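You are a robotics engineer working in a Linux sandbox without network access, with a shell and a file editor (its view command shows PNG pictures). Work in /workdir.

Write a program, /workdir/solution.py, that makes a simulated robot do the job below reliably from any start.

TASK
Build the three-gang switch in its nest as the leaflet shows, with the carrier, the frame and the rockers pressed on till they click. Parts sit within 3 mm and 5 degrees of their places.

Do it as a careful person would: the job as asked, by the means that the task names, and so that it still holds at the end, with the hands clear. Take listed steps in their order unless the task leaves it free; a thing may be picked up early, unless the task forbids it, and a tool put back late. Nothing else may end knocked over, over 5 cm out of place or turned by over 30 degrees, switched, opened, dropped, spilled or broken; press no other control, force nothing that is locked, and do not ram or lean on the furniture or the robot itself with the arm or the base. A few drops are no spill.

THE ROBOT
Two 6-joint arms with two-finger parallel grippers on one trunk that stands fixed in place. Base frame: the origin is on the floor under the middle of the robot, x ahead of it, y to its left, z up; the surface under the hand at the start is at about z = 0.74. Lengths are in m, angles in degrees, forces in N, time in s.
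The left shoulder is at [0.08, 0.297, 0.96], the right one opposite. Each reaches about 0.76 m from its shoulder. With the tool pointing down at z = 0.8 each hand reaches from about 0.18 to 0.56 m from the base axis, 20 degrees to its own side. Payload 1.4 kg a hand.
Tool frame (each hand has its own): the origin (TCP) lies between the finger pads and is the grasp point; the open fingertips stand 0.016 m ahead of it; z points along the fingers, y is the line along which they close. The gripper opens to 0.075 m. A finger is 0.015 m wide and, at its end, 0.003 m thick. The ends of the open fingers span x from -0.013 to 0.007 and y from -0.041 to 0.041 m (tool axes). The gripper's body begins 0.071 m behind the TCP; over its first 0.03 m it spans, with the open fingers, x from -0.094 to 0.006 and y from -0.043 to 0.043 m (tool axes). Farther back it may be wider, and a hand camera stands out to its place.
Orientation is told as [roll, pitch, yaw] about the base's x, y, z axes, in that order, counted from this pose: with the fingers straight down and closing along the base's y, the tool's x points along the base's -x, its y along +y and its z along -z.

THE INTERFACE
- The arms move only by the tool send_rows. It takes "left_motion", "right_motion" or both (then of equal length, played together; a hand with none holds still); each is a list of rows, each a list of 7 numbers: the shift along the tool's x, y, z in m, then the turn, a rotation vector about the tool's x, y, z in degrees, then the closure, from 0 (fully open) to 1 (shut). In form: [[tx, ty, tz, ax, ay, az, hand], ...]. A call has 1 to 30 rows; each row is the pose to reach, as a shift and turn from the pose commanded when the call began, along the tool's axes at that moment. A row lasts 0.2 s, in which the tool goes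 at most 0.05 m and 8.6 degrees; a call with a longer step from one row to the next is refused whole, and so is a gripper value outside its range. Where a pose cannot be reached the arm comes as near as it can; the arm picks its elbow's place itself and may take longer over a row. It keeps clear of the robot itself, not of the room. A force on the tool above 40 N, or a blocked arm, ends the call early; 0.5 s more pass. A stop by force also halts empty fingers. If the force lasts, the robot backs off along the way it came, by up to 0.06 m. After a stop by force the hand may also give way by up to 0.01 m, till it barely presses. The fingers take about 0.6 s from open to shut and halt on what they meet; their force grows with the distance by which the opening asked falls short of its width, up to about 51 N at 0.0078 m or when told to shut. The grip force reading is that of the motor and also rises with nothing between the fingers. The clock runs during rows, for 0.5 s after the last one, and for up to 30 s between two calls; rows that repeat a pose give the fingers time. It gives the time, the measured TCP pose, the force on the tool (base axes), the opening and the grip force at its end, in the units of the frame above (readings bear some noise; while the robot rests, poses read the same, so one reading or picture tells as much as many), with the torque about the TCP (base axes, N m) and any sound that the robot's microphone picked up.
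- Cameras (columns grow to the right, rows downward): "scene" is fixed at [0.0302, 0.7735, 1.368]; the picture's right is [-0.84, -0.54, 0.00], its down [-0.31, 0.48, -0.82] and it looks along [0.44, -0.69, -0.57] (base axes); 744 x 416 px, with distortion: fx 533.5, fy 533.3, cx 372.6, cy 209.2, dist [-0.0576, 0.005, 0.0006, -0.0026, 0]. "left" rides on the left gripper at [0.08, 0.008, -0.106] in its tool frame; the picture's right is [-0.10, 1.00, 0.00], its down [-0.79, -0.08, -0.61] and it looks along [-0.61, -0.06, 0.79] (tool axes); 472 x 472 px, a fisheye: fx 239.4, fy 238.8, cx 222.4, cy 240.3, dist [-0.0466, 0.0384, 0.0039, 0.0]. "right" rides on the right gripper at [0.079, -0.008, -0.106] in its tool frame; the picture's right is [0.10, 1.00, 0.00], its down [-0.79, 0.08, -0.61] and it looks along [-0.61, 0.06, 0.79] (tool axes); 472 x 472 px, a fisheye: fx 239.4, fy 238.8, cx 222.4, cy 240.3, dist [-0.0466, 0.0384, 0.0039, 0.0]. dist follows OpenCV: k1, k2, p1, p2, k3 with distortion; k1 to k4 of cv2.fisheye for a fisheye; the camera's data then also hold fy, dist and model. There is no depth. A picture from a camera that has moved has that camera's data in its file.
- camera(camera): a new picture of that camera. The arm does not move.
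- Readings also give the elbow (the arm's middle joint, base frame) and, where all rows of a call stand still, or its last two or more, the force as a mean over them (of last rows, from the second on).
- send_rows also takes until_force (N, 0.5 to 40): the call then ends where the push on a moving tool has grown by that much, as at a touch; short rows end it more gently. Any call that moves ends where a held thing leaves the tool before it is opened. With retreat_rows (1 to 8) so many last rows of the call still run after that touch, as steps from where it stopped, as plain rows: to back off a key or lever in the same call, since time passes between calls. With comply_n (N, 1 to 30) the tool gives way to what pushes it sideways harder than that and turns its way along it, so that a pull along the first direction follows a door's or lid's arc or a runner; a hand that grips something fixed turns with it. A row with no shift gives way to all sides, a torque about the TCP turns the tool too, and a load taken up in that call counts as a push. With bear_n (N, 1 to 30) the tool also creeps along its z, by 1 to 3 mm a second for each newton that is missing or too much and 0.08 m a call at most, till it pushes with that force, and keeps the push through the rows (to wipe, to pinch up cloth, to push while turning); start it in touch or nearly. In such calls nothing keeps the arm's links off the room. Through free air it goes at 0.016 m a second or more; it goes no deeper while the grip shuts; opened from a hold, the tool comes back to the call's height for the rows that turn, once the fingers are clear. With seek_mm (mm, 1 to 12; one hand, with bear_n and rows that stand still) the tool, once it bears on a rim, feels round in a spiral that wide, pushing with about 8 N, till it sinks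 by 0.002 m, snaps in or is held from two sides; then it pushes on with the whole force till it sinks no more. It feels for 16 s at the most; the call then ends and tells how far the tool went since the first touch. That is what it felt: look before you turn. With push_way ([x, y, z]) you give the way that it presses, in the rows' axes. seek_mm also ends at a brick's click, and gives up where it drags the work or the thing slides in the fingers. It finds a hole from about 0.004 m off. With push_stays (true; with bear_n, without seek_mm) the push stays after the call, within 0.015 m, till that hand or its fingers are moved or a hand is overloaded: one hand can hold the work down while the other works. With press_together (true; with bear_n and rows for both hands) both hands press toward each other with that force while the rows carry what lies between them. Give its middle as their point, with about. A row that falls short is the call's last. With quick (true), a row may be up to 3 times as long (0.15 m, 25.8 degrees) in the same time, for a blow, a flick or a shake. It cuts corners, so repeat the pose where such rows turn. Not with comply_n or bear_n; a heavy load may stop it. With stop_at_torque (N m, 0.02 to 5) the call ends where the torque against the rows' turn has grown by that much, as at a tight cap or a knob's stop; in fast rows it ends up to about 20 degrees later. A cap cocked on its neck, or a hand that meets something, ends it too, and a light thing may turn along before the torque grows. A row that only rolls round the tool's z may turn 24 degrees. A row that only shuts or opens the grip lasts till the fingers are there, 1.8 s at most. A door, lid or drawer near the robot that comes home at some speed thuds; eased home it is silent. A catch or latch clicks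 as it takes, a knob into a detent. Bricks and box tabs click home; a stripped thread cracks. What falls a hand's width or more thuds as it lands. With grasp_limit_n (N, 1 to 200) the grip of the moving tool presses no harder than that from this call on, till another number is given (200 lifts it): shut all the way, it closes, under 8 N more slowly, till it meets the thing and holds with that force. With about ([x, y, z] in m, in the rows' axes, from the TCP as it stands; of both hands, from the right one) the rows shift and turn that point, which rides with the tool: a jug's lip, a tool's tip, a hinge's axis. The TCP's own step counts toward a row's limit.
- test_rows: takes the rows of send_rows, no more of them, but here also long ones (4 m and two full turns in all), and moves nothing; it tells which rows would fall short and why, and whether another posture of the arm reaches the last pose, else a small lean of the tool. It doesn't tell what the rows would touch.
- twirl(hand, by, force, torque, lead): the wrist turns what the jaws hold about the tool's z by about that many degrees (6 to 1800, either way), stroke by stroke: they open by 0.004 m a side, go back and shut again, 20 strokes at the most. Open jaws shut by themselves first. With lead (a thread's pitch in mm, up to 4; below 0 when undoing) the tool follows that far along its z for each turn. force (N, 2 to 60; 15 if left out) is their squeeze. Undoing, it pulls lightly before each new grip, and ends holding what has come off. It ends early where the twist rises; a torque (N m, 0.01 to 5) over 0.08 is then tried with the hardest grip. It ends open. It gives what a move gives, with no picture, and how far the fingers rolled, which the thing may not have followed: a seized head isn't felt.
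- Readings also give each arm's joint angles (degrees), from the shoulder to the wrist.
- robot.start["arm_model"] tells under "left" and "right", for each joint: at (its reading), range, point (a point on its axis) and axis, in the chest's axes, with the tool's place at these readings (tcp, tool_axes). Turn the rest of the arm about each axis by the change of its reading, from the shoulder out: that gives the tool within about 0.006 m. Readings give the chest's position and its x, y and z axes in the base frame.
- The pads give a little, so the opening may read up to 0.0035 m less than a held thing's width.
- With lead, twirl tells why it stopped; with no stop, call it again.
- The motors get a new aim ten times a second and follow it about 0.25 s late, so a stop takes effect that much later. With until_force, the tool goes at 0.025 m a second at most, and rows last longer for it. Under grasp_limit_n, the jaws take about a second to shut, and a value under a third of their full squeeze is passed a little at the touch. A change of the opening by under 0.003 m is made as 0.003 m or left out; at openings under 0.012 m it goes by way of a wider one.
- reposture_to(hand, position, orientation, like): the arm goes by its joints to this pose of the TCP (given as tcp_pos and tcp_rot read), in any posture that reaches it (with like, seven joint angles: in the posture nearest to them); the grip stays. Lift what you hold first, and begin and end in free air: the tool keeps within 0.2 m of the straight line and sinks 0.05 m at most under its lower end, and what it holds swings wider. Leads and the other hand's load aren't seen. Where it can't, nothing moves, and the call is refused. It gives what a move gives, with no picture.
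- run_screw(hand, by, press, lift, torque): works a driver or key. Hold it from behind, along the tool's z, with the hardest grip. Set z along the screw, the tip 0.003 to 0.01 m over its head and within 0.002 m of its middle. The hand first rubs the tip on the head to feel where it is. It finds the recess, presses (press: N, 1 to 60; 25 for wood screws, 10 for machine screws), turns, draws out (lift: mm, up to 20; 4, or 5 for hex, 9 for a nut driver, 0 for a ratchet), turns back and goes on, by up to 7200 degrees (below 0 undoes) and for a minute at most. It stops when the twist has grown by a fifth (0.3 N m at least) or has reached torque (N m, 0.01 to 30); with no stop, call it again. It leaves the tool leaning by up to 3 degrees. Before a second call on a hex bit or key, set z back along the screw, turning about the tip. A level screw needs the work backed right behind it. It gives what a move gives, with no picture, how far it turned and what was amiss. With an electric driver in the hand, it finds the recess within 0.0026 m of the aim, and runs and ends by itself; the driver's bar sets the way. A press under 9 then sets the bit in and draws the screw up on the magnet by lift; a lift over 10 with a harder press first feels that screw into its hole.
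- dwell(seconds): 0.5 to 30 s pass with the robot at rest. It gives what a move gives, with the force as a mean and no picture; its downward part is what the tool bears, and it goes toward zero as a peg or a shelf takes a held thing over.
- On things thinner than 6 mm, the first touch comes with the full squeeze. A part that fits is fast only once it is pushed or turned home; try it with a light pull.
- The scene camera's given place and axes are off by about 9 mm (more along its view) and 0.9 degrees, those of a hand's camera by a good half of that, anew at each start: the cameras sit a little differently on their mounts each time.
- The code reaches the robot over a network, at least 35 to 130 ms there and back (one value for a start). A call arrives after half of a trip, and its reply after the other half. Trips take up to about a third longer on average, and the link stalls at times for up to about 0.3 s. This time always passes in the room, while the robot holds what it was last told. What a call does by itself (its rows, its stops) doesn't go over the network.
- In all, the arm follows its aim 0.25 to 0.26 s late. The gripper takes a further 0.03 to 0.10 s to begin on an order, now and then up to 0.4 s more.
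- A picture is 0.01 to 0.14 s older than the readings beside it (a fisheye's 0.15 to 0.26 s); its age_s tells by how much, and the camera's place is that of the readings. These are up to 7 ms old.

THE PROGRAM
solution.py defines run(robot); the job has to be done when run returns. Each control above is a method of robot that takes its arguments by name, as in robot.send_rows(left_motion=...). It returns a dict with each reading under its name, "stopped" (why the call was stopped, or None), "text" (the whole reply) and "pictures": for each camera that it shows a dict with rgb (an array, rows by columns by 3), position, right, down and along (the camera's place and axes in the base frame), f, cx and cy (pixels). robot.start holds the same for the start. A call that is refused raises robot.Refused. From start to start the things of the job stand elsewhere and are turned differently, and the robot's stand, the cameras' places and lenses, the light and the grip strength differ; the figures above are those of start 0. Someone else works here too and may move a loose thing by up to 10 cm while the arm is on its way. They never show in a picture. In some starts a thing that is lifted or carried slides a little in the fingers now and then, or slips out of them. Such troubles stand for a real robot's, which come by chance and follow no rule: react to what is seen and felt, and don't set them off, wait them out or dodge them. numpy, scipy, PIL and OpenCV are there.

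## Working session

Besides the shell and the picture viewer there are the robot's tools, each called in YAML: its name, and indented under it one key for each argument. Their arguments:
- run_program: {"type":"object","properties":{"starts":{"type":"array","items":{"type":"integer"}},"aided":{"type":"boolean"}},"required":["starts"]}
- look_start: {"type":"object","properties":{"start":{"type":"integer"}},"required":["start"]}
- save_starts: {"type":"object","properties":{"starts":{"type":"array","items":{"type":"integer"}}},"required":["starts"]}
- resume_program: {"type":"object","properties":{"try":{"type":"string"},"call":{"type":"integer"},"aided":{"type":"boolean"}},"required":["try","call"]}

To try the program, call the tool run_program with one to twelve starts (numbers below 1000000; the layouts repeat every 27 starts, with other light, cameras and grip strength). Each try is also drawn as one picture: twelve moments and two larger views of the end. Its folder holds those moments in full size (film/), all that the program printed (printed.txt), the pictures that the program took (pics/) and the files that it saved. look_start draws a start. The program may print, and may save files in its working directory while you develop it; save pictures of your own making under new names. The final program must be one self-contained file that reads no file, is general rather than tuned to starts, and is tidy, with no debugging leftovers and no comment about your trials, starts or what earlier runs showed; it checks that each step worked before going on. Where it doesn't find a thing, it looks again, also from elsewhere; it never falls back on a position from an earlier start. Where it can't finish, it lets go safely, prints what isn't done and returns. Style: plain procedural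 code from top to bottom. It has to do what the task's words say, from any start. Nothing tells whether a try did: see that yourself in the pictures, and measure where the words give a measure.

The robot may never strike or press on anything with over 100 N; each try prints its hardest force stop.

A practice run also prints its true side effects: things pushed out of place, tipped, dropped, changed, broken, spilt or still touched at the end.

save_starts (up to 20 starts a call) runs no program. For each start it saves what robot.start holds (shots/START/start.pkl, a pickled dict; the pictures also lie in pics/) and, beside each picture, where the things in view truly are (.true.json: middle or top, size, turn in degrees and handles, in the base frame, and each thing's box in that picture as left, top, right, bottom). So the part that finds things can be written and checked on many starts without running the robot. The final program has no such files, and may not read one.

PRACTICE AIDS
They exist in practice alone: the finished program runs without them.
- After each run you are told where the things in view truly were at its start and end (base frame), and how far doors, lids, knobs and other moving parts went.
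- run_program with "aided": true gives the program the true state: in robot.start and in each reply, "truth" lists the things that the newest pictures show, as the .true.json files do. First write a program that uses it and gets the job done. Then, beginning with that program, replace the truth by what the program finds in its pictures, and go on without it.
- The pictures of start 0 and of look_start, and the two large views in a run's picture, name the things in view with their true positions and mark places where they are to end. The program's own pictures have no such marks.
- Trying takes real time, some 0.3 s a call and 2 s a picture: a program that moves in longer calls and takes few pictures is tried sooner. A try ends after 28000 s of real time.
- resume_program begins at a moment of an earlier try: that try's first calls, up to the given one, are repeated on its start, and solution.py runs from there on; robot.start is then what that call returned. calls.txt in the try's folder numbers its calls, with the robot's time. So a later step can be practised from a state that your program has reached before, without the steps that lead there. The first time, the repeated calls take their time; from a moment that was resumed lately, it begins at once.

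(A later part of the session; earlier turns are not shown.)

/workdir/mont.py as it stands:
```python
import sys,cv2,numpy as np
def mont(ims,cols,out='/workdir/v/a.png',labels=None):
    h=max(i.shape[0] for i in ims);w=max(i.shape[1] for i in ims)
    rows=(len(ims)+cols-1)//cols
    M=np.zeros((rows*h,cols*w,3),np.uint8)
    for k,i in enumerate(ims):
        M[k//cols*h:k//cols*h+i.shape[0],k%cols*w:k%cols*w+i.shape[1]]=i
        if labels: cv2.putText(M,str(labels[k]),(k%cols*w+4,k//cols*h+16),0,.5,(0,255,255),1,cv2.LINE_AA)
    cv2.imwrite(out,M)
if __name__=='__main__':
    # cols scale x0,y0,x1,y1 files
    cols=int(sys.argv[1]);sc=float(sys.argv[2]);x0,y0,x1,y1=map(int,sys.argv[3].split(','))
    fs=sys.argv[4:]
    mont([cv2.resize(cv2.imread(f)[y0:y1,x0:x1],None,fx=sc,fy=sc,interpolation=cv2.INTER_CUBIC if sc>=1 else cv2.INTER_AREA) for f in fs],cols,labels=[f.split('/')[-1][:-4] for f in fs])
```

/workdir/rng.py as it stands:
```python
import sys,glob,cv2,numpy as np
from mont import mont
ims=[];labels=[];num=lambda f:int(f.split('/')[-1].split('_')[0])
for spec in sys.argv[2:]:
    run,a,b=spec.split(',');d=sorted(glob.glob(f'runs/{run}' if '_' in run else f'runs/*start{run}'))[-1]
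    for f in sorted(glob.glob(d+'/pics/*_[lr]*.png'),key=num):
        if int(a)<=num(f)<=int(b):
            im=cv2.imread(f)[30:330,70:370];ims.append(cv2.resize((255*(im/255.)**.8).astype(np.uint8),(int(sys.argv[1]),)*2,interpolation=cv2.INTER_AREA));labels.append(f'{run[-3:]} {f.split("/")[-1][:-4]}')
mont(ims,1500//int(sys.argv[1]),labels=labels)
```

View /workdir/v/b.png

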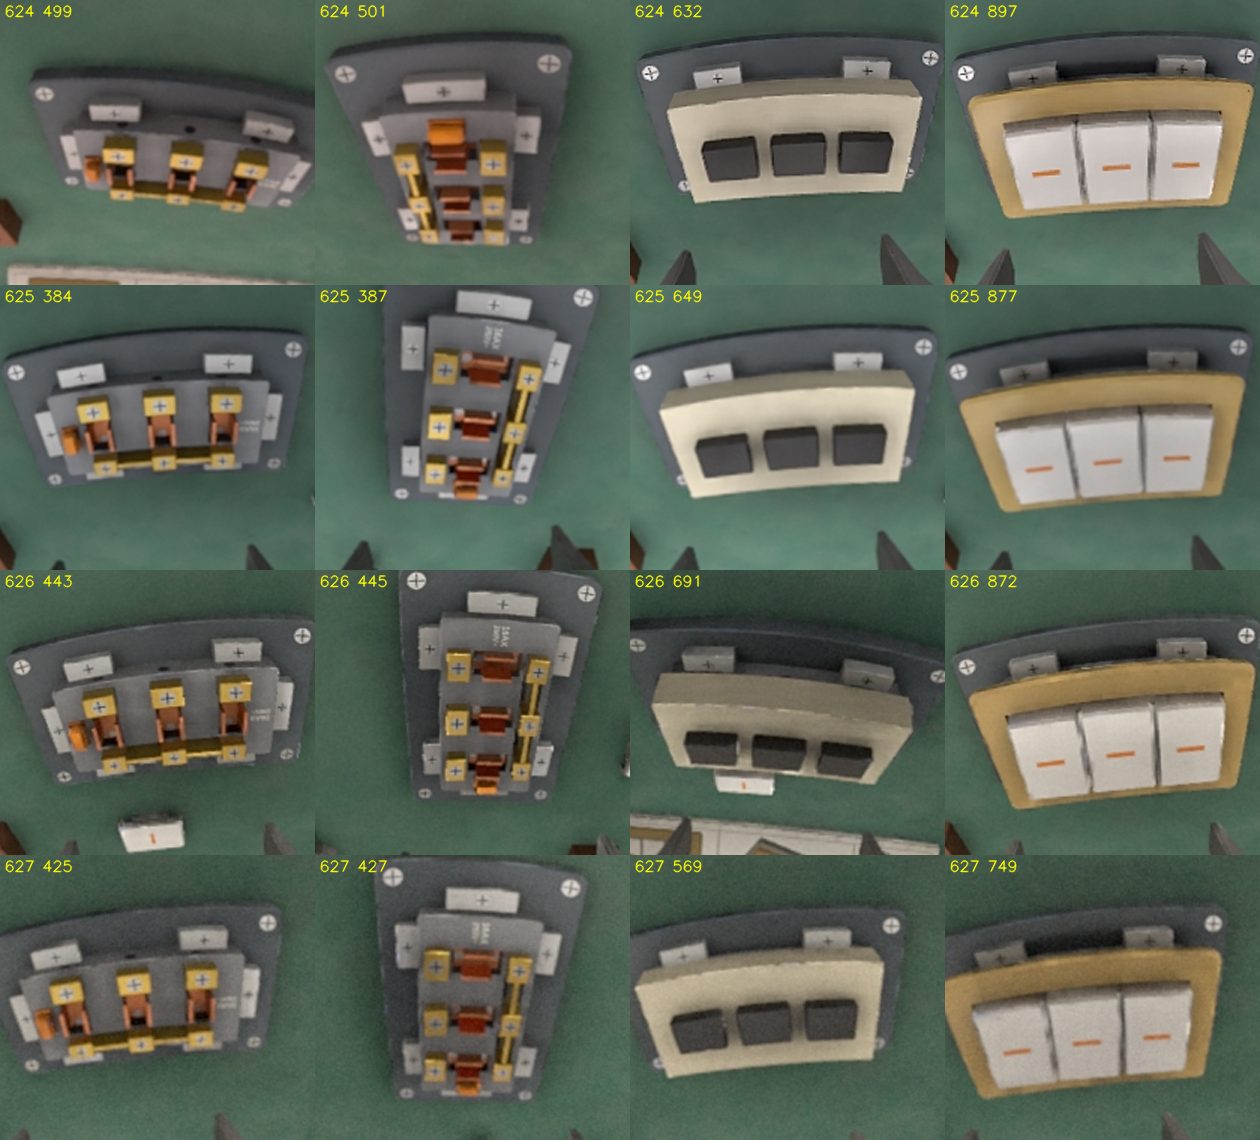

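View /workdir/v/a.png

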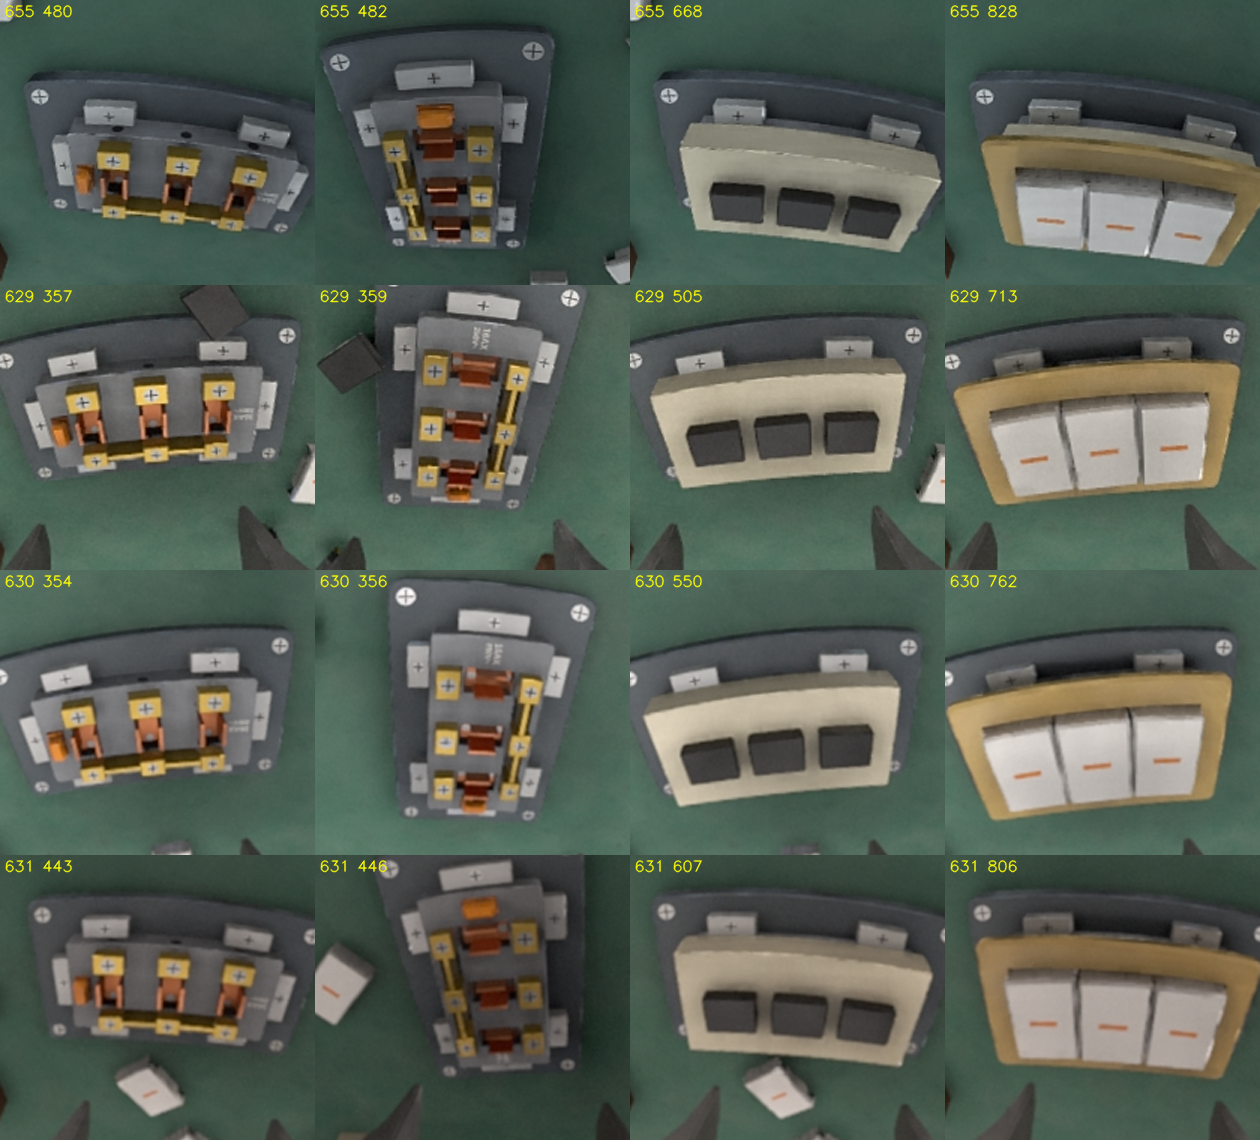

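```bash
cd /workdir; cat lib2.py
```

```text
from lib1 import *
from scipy.spatial import ConvexHull

# ---------------------------------------------------------------- the parts
# Each in its own frame: the origin under its middle, the axes as the nest's when it is built in.


def ring(low, high, length, depth, inner_length, inner_depth):
    return ([(0, s * (depth + inner_depth) / 4, low, high, length, (depth - inner_depth) / 2) for s in (-1, 1)]
            + [(s * (length + inner_length) / 4, 0, low, high, (length - inner_length) / 2, inner_depth) for s in (-1, 1)])


FLIPS = (np.eye(4), turn("z", 180))
# Screw heads, rivets and wire holes, which tell how a part lies: the middle, the way it faces and the radius.
DOTS = {
    "bar": [((x, 0, 18.1), (0, 0, 1), 3.1) for x in GANGS] + [((x, s * 4.6, 6), (0, s, 0), 2.3) for x in GANGS for s in (-1, 1)],
    "contact": [((0, s * 8, 3.4), (0, 0, 1), 1.95) for s in (-1, 1)],
    "terminal": [((0, 0, 18.1), (0, 0, 1), 3.2)] + [((0, s * 5.1, 6), (0, s, 0), 2.3) for s in (-1, 1)],
}


def around(middle, way, radius, count=10):
    """Points on a circle that faces up or along y."""
    angles = np.arange(count)[:, None] * 2 * np.pi / count
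    return middle + radius * (np.cos(angles) * [1, 0, 0] + np.sin(angles) * np.cross(way, (1, 0, 0)))


def dot_edges(kind):
    rims = [around(middle, way, 1.05 * radius) for middle, way, radius in DOTS[kind]]
    return [(rim[k - 1], rim[k], 0) for rim in rims for k in range(len(rim))]


MODELS = {
    "housing": solid([([(0, 0, 0, 14, 104, 52)], 0.3)], pocket_edges(14.05), 2),
    "bar": solid([([(x, 0, 1.6, 18, 12, 9) for x in GANGS] + [(0, 0, 1.6, 17.3, 60, 2.1)], 0.2)], dot_edges("bar")),
    "contact": solid([([(0, 0, 2, 3.3, 12, 20.6)] + [(s * 5.25, 0, 3.3, 18, 1.5, 13) for s in (-1, 1)], 0)],
                     dot_edges("contact"), 1),
    "terminal": solid([([(0, 0, 1.5, 18, 14, 10)], 0.4)], dot_edges("terminal"), 1),
    "lamp": solid([([(0, 0, 0, 12.5, 8, 14)], 0.3), ([(0, 0, 12.5, 17.8, 7.1, 12.8)], 1.6)], (), 1),
    "carrier": solid([(ring(13, 18, 109, 57, 79.75, 16.25) + [(s * 15, 0, 13, 18, 10.25, 16.25) for s in (-1, 1)]
                       + ring(0, 13, 109, 57, 104.6, 52.6), 0.3)], (), 2),
    "toggle": solid([([(0, 0, 17.4, 26, 23.8, 19.7)], 1.1), ([(0, 0, 12, 17.4, 19, 15)], 0.3), ([(0, 0, 0, 12, 4, 4)], 1.1)]),
    "frame": solid([(ring(3.4, 9, 118, 71.7, 91, 45.8), 1.2), (ring(0, 3.4, 113, 61, 109.5, 57.5), 0)], (), 2),
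    "rocker": solid([([(0, 0, 6, 12, 28.7, 44)], 1.3),
                     ([(0, s * 21, 0.2, 6, 28.4, 2) for s in (-1, 1)] + ring(0, 6, 28, 25, 24.4, 20.4), 0)],
                    rectangle(0, 0, 12.1, 12, 2.5), 1.5),
    "holder": solid([([(0, 0, 0, 22, 140, 44)], 0)], [edge for x in (-48, 0, 48) for edge in rectangle(x, 0, 22.1, 20.5, 16.5)], 3),
    "rest": solid([([(s * 52, 0, 0, 14, 12, 76) for s in (-1, 1)] + [(0, 0, 0, 4, 92, 20)], 0)], (), 3),
}
HULLS = {kind: spans([(0, 0, 0, *model.boxes.max((0, 1))[[2, 0, 1]] * [1, 2, 2] / MM)]) for kind, model in MODELS.items()}
HULLS.update({kind: MODELS[kind].boxes for kind in ("carrier", "toggle", "frame", "rest")},
             contact=spans([(0, 0, 0, 3.3, 12, 20.6), (0, 0, 0, 18, 12, 13)]))
NEST_BOXES = spans([HOUSING_BOX, (0, 0, -24, -13, 150, 92), (0, 0, -14, -6.6, 125, 30), (0, 0, -14, -6.6, 90, 73)])
# Colours as stretches in (redness, blueness, lightness).
BRASS = [((0.06, -0.3, 0.5), (0.13, -0.65, 0.3)), ((0.13, -0.65, 0.3), (0.08, -1.35, -0.3)), ((0.05, -0.5, -0.2), (0, -1.1, -0.8))]
BROWN = [((0.2, -0.1, 0.1), (0.42, -0.3, -0.3)), ((0.42, -0.3, -0.3), (0.4, -0.5, -1.3))]
COLOURS = {
    "bar": BRASS, "terminal": BRASS, "holder": BROWN, "rest": BROWN,
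    "contact": [((0.25, -0.2, 0.4), (0.55, -0.45, 0)), ((0.55, -0.45, 0), (1.0, -0.8, -1.1)), ((0.3, -0.3, -0.2), (0.42, -0.55, -0.9))],
    "lamp": [((0.4, -0.7, 0.4), (0.58, -1.4, -0.1)), ((0.4, -0.85, -0.4), (0.6, -1.6, -0.6))],
    "carrier": [((0, -0.13, 1), (0, -0.16, 0.1))],
    "toggle": [((-0.04, 0.02, -0.15), (-0.04, 0.02, -1.4))],
    "frame": [((0.11, -0.42, 0.7), (0.13, -0.6, -0.1))],
    "rocker": [((-0.03, 0, 1.1), (-0.04, 0, 0.3))],
    "housing": [((-0.06, 0.06, 0.3), (-0.06, 0.06, -0.7))],
}


def corners(boxes):
    return np.stack([np.stack([boxes[:, a, 0], boxes[:, b, 1], boxes[:, c, 2]], -1)
                     for a, b, c in itertools.product((0, 1), repeat=3)], 1)


def size_of(kind):
    return MODELS[kind].boxes.max((0, 1)) * [2, 2, 1]


def outer_box(kind):
    return np.array([[MODELS[kind].boxes.min((0, 1)), MODELS[kind].boxes.max((0, 1))]])


def middle_of(kind):
    return size_of(kind) * [0, 0, 0.5]


def centre_of(kind, T):
    return apply(T, middle_of(kind))


def likeness(kind, rgb):
    """How well each colour suits the part."""
    colours, best = np.stack(chroma(rgb), -1) / np.float32([0.08, 0.1, 0.3]), np.inf
    for a, b in np.float32(COLOURS[kind]) / np.float32([0.08, 0.1, 0.3]):
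        share = np.clip((colours - a) @ (b - a) / ((b - a) @ (b - a)), 0, 1)
        best = np.minimum(best, ((colours - a - share[..., None] * (b - a)) ** 2).sum(-1))
    return 1 / (1 + (best / 2.2) ** 2)


def above(values, limit, blur):
    return 0.5 + 0.5 * np.tanh((values - limit) / blur)


def not_mat(rgb):
    red, _, light = chroma(rgb)
    return above(red, 0.15 * np.clip(light, -0.35, 0.5) - 0.2, 0.04)


def brassy(rgb):
    red, blue, _ = chroma(rgb)
    return above(-blue, 0.42, 0.1) * above(red, -0.15, 0.05)


def on_level(pic, pixels, level):
    way, eye = rays(pic, np.asarray(pixels, float)) @ pic["pose"][:3, :3].T, pic["pose"][:3, 3]
    return eye + way * ((level - eye[2]) / np.minimum(way[..., 2], -0.02))[..., None]


def patch_around(pic, at, half, count):
    """An undistorted cut-out that looks straight at a point, and its camera's pose."""
    eye = pic["pose"][:3, 3]
    z = (at - eye) / norm(at - eye)
    x = np.cross(pic["pose"][:3, 1], z)
    view = pose(np.column_stack([x / norm(x), np.cross(z, x) / norm(x), z]), eye)
    focal = count / 2 / half * norm(at - eye)
    u, v = np.meshgrid(*[(np.arange(count) - (count - 1) / 2) / focal] * 2)
    pixels = project(pic, apply(inv(pic["pose"]) @ view, np.dstack([u, v, np.ones_like(u)])))
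    rgb = cv2.remap(balanced(pic), pixels.astype(np.float32), None, cv2.INTER_LINEAR)
    return SimpleNamespace(view=view, focal=focal, count=count, rgb=rgb,
                           valid=in_view(pic, pixels) & ~lookup(covered_in(pic), pixels))


def shadow(patch, T, boxes):
    """The pixels of the cut-out that the boxes at the pose T cover."""
    points = apply(inv(patch.view) @ T, corners(boxes))
    pixels = points[..., :2] / np.maximum(points[..., 2:], 0.01) * patch.focal + (patch.count - 1) / 2
    mask = np.zeros((patch.count * 2,) * 2, np.uint8)
    for box in pixels:
        cv2.fillConvexPoly(mask, cv2.convexHull(np.rint(box * 16 + 4).astype(np.int32)), 255, cv2.LINE_8, 3)
    return cv2.resize(mask, None, fx=0.5, fy=0.5, interpolation=cv2.INTER_AREA).astype(np.float32) / 255


def showing(patch, kind):
    """Which pixels of the cut-out show any thing, and which have this part's colour."""
    thing, light = not_mat(patch.rgb) * patch.valid, chroma(patch.rgb)[2]
    dark = above(np.median(np.append(light[patch.valid & (thing < 0.2)], -0.2)) - light, 0.6, 0.12) * patch.valid
    own = thing * likeness(kind, patch.rgb)
    if kind == "toggle":
        own = np.maximum(np.maximum(own, dark), thing * brassy(patch.rgb))
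    return np.maximum(thing, dark), own


def overlaps(patch, kind, T, slide):
    """How well the part's shape covers its colour, for each shift by up to slide pixels."""
    if not hasattr(patch, "maps"):
        thing, own = showing(patch, kind)
        patch.maps = [np.float32(m) for m in (0.6 * own + 0.4 * thing - (patch.valid - thing) + 0.6 * ~patch.valid, own)]
    inner = slice(slide, patch.count - slide)
    shape = shadow(patch, T, MODELS[kind].boxes)[inner, inner]
    rim = cv2.dilate(shape, np.ones((9, 9))) - shape
    return (cv2.matchTemplate(patch.maps[0], shape, cv2.TM_CCORR)
            - cv2.matchTemplate(patch.maps[1], rim, cv2.TM_CCORR)) / (shape.sum() + 1)


def slid_to_fit(patch, kind, T, slide):
    """How well the part's shape fits the cut-out at best when it is slid on the level, and that pose."""
    scores, centre, eye = overlaps(patch, kind, T, slide), centre_of(kind, T), patch.view[:3, 3]
    v, u = np.unravel_index(scores.argmax(), scores.shape)
    sight = apply(inv(patch.view), centre)
    way = patch.view[:3, :3] @ (sight / sight[2] * patch.focal + [u - slide, v - slide, 0])
    return float(scores.max()), shift(*eye + way * (centre[2] - eye[2]) / min(way[2], -1e-3) - centre) @ T


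def shape_guesses(pic, kind, at, rest, off):
    """Poses near the point at which the part's shape fits the picture, the best first."""
    radius, middle = norm(size_of(kind)) / 2, apply(rest, middle_of(kind))
    patch, slide = patch_around(pic, at, 1.15 * radius + off, 96), int(48 * off / (1.15 * radius + off))
    centre = on_level(pic, project(pic, apply(inv(pic["pose"]), at)), TABLE + middle[2])
    return sorted((slid_to_fit(patch, kind, shift(*centre) @ turn("z", yaw) @ shift(*-middle) @ rest, slide)
                   for yaw in np.arange(0, 180 if abs(rest[2, 2]) > 0.99 else 360, 6 if radius > 0.03 else 12)),
                  key=lambda guess: -guess[0])


LYING, PROPPED = (0.3, 0.3, 6, 4, 4, 0.3), (8, 8, 6, 4, 4, 6)


def fit_part(pics, kind, T, spread=LYING, reaches=(3, 2.5, 2, 1.5, 1, 1)):
    """Fit a part near the pose T; spread counts about and along the room's axes."""
    level = shift(*centre_of(kind, T))
    return fit_edges([(pic, pic["pose"], MODELS[kind], covered_in(pic)) for pic in pics], level, spread, reaches, inv(level) @ T)


def shape_score(pic, kind, T):
    patch = patch_around(pic, centre_of(kind, T), 0.575 * norm(size_of(kind)) + 0.008, 96)
    return float(overlaps(patch, kind, T, 0)[0, 0])


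def colours_at(pic, T, points, boxes):
    """The colours of those points of a body at T that are in plain view."""
    pixels = project(pic, apply(inv(pic["pose"]) @ T, points))
    seen = in_view(pic, pixels) & ~lookup(covered_in(pic), pixels) & ~hidden(points, (inv(T) @ pic["pose"])[:3, 3], boxes)
    return lookup(balanced(pic), pixels[seen])


def dots_score(pic, kind, T):
    """Above 0 if the part's dots show where they should, below if they do not."""
    scores = []
    for middle, way, radius in DOTS.get(kind, ()):
        sight = (inv(T) @ pic["pose"])[:3, 3] - np.array(middle) * MM
        dot, rim = (colours_at(pic, T, around(middle, way, share * radius) * MM, MODELS[kind].boxes) for share in (0.45, 1.35))
        if sight @ way > 0.3 * norm(sight) and min(len(dot), len(rim)) > 5:
            contrast = np.median(np.stack(chroma(dot), -1), 0) - np.median(np.stack(chroma(rim), -1), 0)
            scores.append(min(norm(contrast / [0.3, 0.3, 0.9]), 1) - 0.5)
    return np.mean(scores or 0)


def pin_score(pic, T):
    """Above 0 if a toggle's brass pin shows where it should, below if it does not."""
    patch, boxes = patch_around(pic, centre_of("toggle", T), 0.024, 64), MODELS["toggle"].boxes
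    pin = shadow(patch, T, boxes[2:]) * (1 - shadow(patch, T, boxes[:2]) * ((inv(T) @ pic["pose"])[2, 3] > 0.012)) * patch.valid
    brass = brassy(patch.rgb) * patch.valid * cv2.dilate(shadow(patch, T, boxes), np.ones((19, 19)))
    return (2 * (pin * brass).sum() + 8) / (pin.sum() + brass.sum() + 16) - 0.5


def refit(pic, kind, T, spread=LYING, height_doubt=0.0, off=0.008):
    """A part's pose in a picture, from one that may be off by so much, and a score from 0 to 1 for the fit.

    height_doubt tells how far the camera's height may be off, in shares of the doubt about the part's place.
    """
    centre, radius = centre_of(kind, T), norm(size_of(kind)) / 2
    patch, slide = patch_around(pic, centre, 1.15 * radius + off, 96), int(48 * off / (1.15 * radius + off))
    T = slid_to_fit(patch, kind, T, slide)[1]
    sight, doubts = centre_of(kind, T) - pic["pose"][:3, 3], np.array([1, 1, height_doubt + 1e-6]) ** 2
    T = shift(*-sight * ((centre_of(kind, T) - centre) / doubts @ sight) / (sight / doubts @ sight)) @ T
    T, edges = fit_part([pic], kind, T, spread, (3, 2.5, 2, 1.5, 1, 1) if spread is LYING else (8, 8, 6, 6, 4, 4, 3, 3, 2, 1.5, 1, 1))
    return T, (shape_score(pic, kind, T) + edges) / 2 + 0.2 * (pin_score(pic, T) if kind == "toggle" else dots_score(pic, kind, T))


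def locate(pics, kind, at, rest, off, spread=LYING):
    """The part near a point, lying in the given way, with its score."""
    best, tried = SimpleNamespace(kind=kind, pose=shift(*at[:2], TABLE), score=0.0), []
    for guessed, T in shape_guesses(pics[0], kind, at, rest, off):
        if len(tried) == 4 or (tried and guessed < tried[0][0] - 0.15):
            break
        if all(min(angle(T @ flip, U) for flip in FLIPS) > 20 for _, U in tried):
            tried.append((guessed, T))
            T, score = refit(pics[0], kind, T, spread)
            score = np.mean([score] + [refit(pic, kind, T, spread, off=0.022)[1] for pic in pics[1:]])
            if score > best.score:
                best.pose, best.score = T, score
    return best


@functools.cache
def rests_of(kind):
    """The ways in which the part can lie on a level surface, the upright one first."""
    boxes = HULLS[kind]
    points, volumes = corners(boxes).reshape(-1, 3), np.prod(boxes[:, 1] - boxes[:, 0], axis=1)
    weight, hull, rests = volumes @ boxes.mean(1) / volumes.sum(), ConvexHull(points), [np.eye(4)]
    for plane in hull.equations:
        down = plane[:3] * (1 if plane[0] + plane[1] > 0 else [-1, -1, 1])
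        foot = weight - plane[:3] * (plane[:3] @ weight + plane[3])
        stable = (hull.equations[:, :3] @ foot + hull.equations[:, 3]).max() < 1e-6
        if stable and all(rest[2, :3] @ down > -0.98 for rest in rests):
            axis = np.cross(down, (0, 0, -1)) + [1e-9, 0, 0]
            T = twist(np.r_[axis / norm(axis) * np.arccos(np.clip(-down[2], -1, 1)), 0, 0, 0])
            if -plane[3] - plane[:3] @ weight < 0.015 or not rests:
                rests.append(shift(z=-apply(T, points)[:, 2].min()) @ T)
    return rests


def rest_of(part):
    """How the part lies, whichever way it is turned."""
    return max(rests_of(part.kind), key=lambda rest: max(rest[2, :3] @ (part.pose @ flip)[2, :3] for flip in FLIPS))


def recognise(pics, kind, at, off, upright, likely=None):
    """The part near a point. Unless it is known to stand upright, all ways of lying are tried, the likely one favoured."""
    rests = rests_of(kind)[:1] if upright else rests_of(kind)
    found = [locate(pics, kind, at, rest, off) for rest in rests]
    merits = [part.score + 0.04 * (rest is likely) - 0.07 * sum(rest is other for other in S.doubted) for part, rest in zip(found, rests)]
    note("rests", r1(merits, 2)) if len(merits) > 1 and len(pics) > 1 else None
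    if kind == "frame" and max(merits) < 0.85:
        found += [locate(pics, kind, at, shift(z=height), off, PROPPED) for height in (0, 0.01)]
        merits += [part.score - 0.04 for part in found[-2:]]
    best = found[np.argmax(merits)]
    best.upright = upright
    return best


# ---------------------------------------------------------------- surveying the table

FIXTURES = ("holder", "rest")
COUNTS = dict(holder=1, carrier=1, frame=1, rest=1, rocker=3, bar=1, toggle=3, contact=3, terminal=3, lamp=1, housing=0)


def view_worth(pic, places):
    """Near and steep views are the best."""
    way = places - pic["pose"][:3, 3]
    return way[..., 2] ** 4 / (way ** 2).sum(-1) ** 4


def best_views(pics, at, radius):
    ring = at + radius * np.array([(0, 0, 0), (1, 0, 0), (-1, 0, 0), (0, 1, 0), (0, -1, 0)])

    def worth(pic):
        pixels = project(pic, apply(inv(pic["pose"]), ring))
        return view_worth(pic, at) * np.mean(in_view(pic, pixels) & ~lookup(covered_in(pic), pixels)) ** 12

    return sorted(pics, key=worth, reverse=True)


def footprint(places, T, boxes, margin):
    mask = np.zeros(places.shape[:2], np.uint8)
    for box in apply(T, corners(boxes + [[-margin], [margin]])):
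        cv2.fillConvexPoly(mask, cv2.convexHull(np.rint((box[:, :2] - places[0, 0, :2]) / 0.002).astype(np.int32)), 1)
    return mask > 0


def spots_of(evidence, places, kind):
    """The places with most of a part's colour."""
    side = int(norm(size_of(kind)[:2]) / 0.002 * 0.8) | 1
    amount, spots = cv2.GaussianBlur(cv2.blur(evidence, (side, side)), (0, 0), side / 5), []
    while len(spots) < COUNTS[kind] + 4 and amount.max() > 0.04:
        v, u = np.unravel_index(amount.argmax(), amount.shape)
        spots.append(places[v, u])
        cv2.circle(amount, (int(u), int(v)), side, 0, -1)
    return spots


def room_on_mat(things, places):
    """For each place, how far it is from the mat's edge and from large things that stand on it."""
    green = cv2.morphologyEx(np.uint8(things < 0.3), cv2.MORPH_OPEN, np.ones((9, 9)))
    mat = np.zeros_like(green)
    cv2.fillConvexPoly(mat, cv2.convexHull(max(cv2.findContours(green, cv2.RETR_EXTERNAL, cv2.CHAIN_APPROX_SIMPLE)[0],
                                               key=cv2.contourArea)), 1)
    large = cv2.morphologyEx(np.uint8(things > 0.5), cv2.MORPH_OPEN, np.ones((39, 39))) > 0
    mat[large & ~footprint(places, S.nest, NEST_BOXES, 0.05) | (places[..., 0] > 0.82)] = 0
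    return cv2.distanceTransform(np.pad(mat, 1), cv2.DIST_L2, 3)[1:-1, 1:-1] * 0.002


def mosaic(pics):
    """The table from above, put together from the best views: colours, their worth and their places."""
    total, weight = 0, 1e-9
    for pic in pics:
        rgb, valid, places = from_above(pic, TABLE + 0.012)
        worth = valid * view_worth(pic, places)
        total, weight = total + rgb * worth[..., None], weight + worth
    return np.float32(total / weight[..., None]), weight, places


def survey(pics, untouched=False):
    """Find all loose parts and the fixtures in pictures of the whole table."""
    views, weights, (places, _) = zip(*(mosaic([pic for pic in pics if pic["hand"] == hand]) for hand in HANDS))
    darks = [above(-chroma(rgb)[2], 0.6, 0.1) for rgb in views]
    things = [np.float32(np.maximum(not_mat(rgb), dark) * (weight > 0.3 * np.maximum(*weights)))
              for rgb, dark, weight in zip(views, darks, weights)]
    S.places, S.room = places, room_on_mat(np.where(weights[0] > weights[1], *things), places)
    free, found = (S.room > 0.005) & ~footprint(places, S.nest, NEST_BOXES, 0.003), []
    for kinds in (("holder", "carrier", "frame"), ("rest", "rocker", "bar"), ("toggle", "contact", "terminal", "lamp")):
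        offers = []
        for kind in (kind for kind in kinds if missing(kind, found)):
            radius = norm(size_of(kind)[:2]) / 2
            evidences = [free * thing * np.maximum(likeness(kind, rgb), dark * (kind == "toggle"))
                         for thing, dark, rgb in zip(things, darks, views)]
            evidence = np.maximum(*evidences)
            for at in spots_of(evidence, places, kind):
                near = norm(places - at, axis=2) < radius
                shares = {hand: own[near].sum() for hand, own in zip(HANDS, evidences)}
                telling = [pic for pic in pics if shares[pic["hand"]] > 0.7 * max(shares.values())]
                upright = kind in FIXTURES or untouched or any(
                    old.kind == kind and old.upright and norm((old.pose[:3, 3] - at)[:2]) < 0.015 + radius / 2 for old in S.loose)
                likely = None if S.failed else rests_of(kind)[0]
                part = recognise(best_views(telling, at, radius)[:1], kind, at, 0.016 + radius / 8, upright, likely)
                mask = footprint(places, part.pose, HULLS[kind], 0)
                offers.append((part.score + 0.4 * evidence[mask].sum() / (mask.sum() + 1), part))
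                note("offer", kind, r1(at[:2], 3), "%.2f %.2f" % (part.score, offers[-1][0]))
        offers.sort(key=lambda offer: -offer[0])
        for (margin, least), (merit, part) in itertools.product(((0.014, 0.7), (0.003, 0.78), (0.014, 0.55)), offers):
            taken = any(inside(apply(inv(other.pose), centre_of(part.kind, part.pose)), outer_box(other.kind), margin)
                        for other in found if other.kind not in ("frame", "rest") and part.kind != "rest")
            if missing(part.kind, found) and merit > least and not taken:
                free[footprint(places, part.pose, HULLS[part.kind], 0.003)] = False
                found.append(part)
    found.sort(key=lambda part: -min(norm(part.pose[:3, 3] - arm_base(hand)) for hand in HANDS))
    S.loose = [part for part in found if part.kind not in FIXTURES]
    S.fixtures = [part for part in found if part.kind in FIXTURES]


def missing(kind, parts):
    return COUNTS[kind] - sum(part.kind == kind for part in parts) - sum(built == kind for built, _ in S.built)
```

```bash
cd /workdir; python rng.py 187 619,188,300
```

```text
(no output)
```

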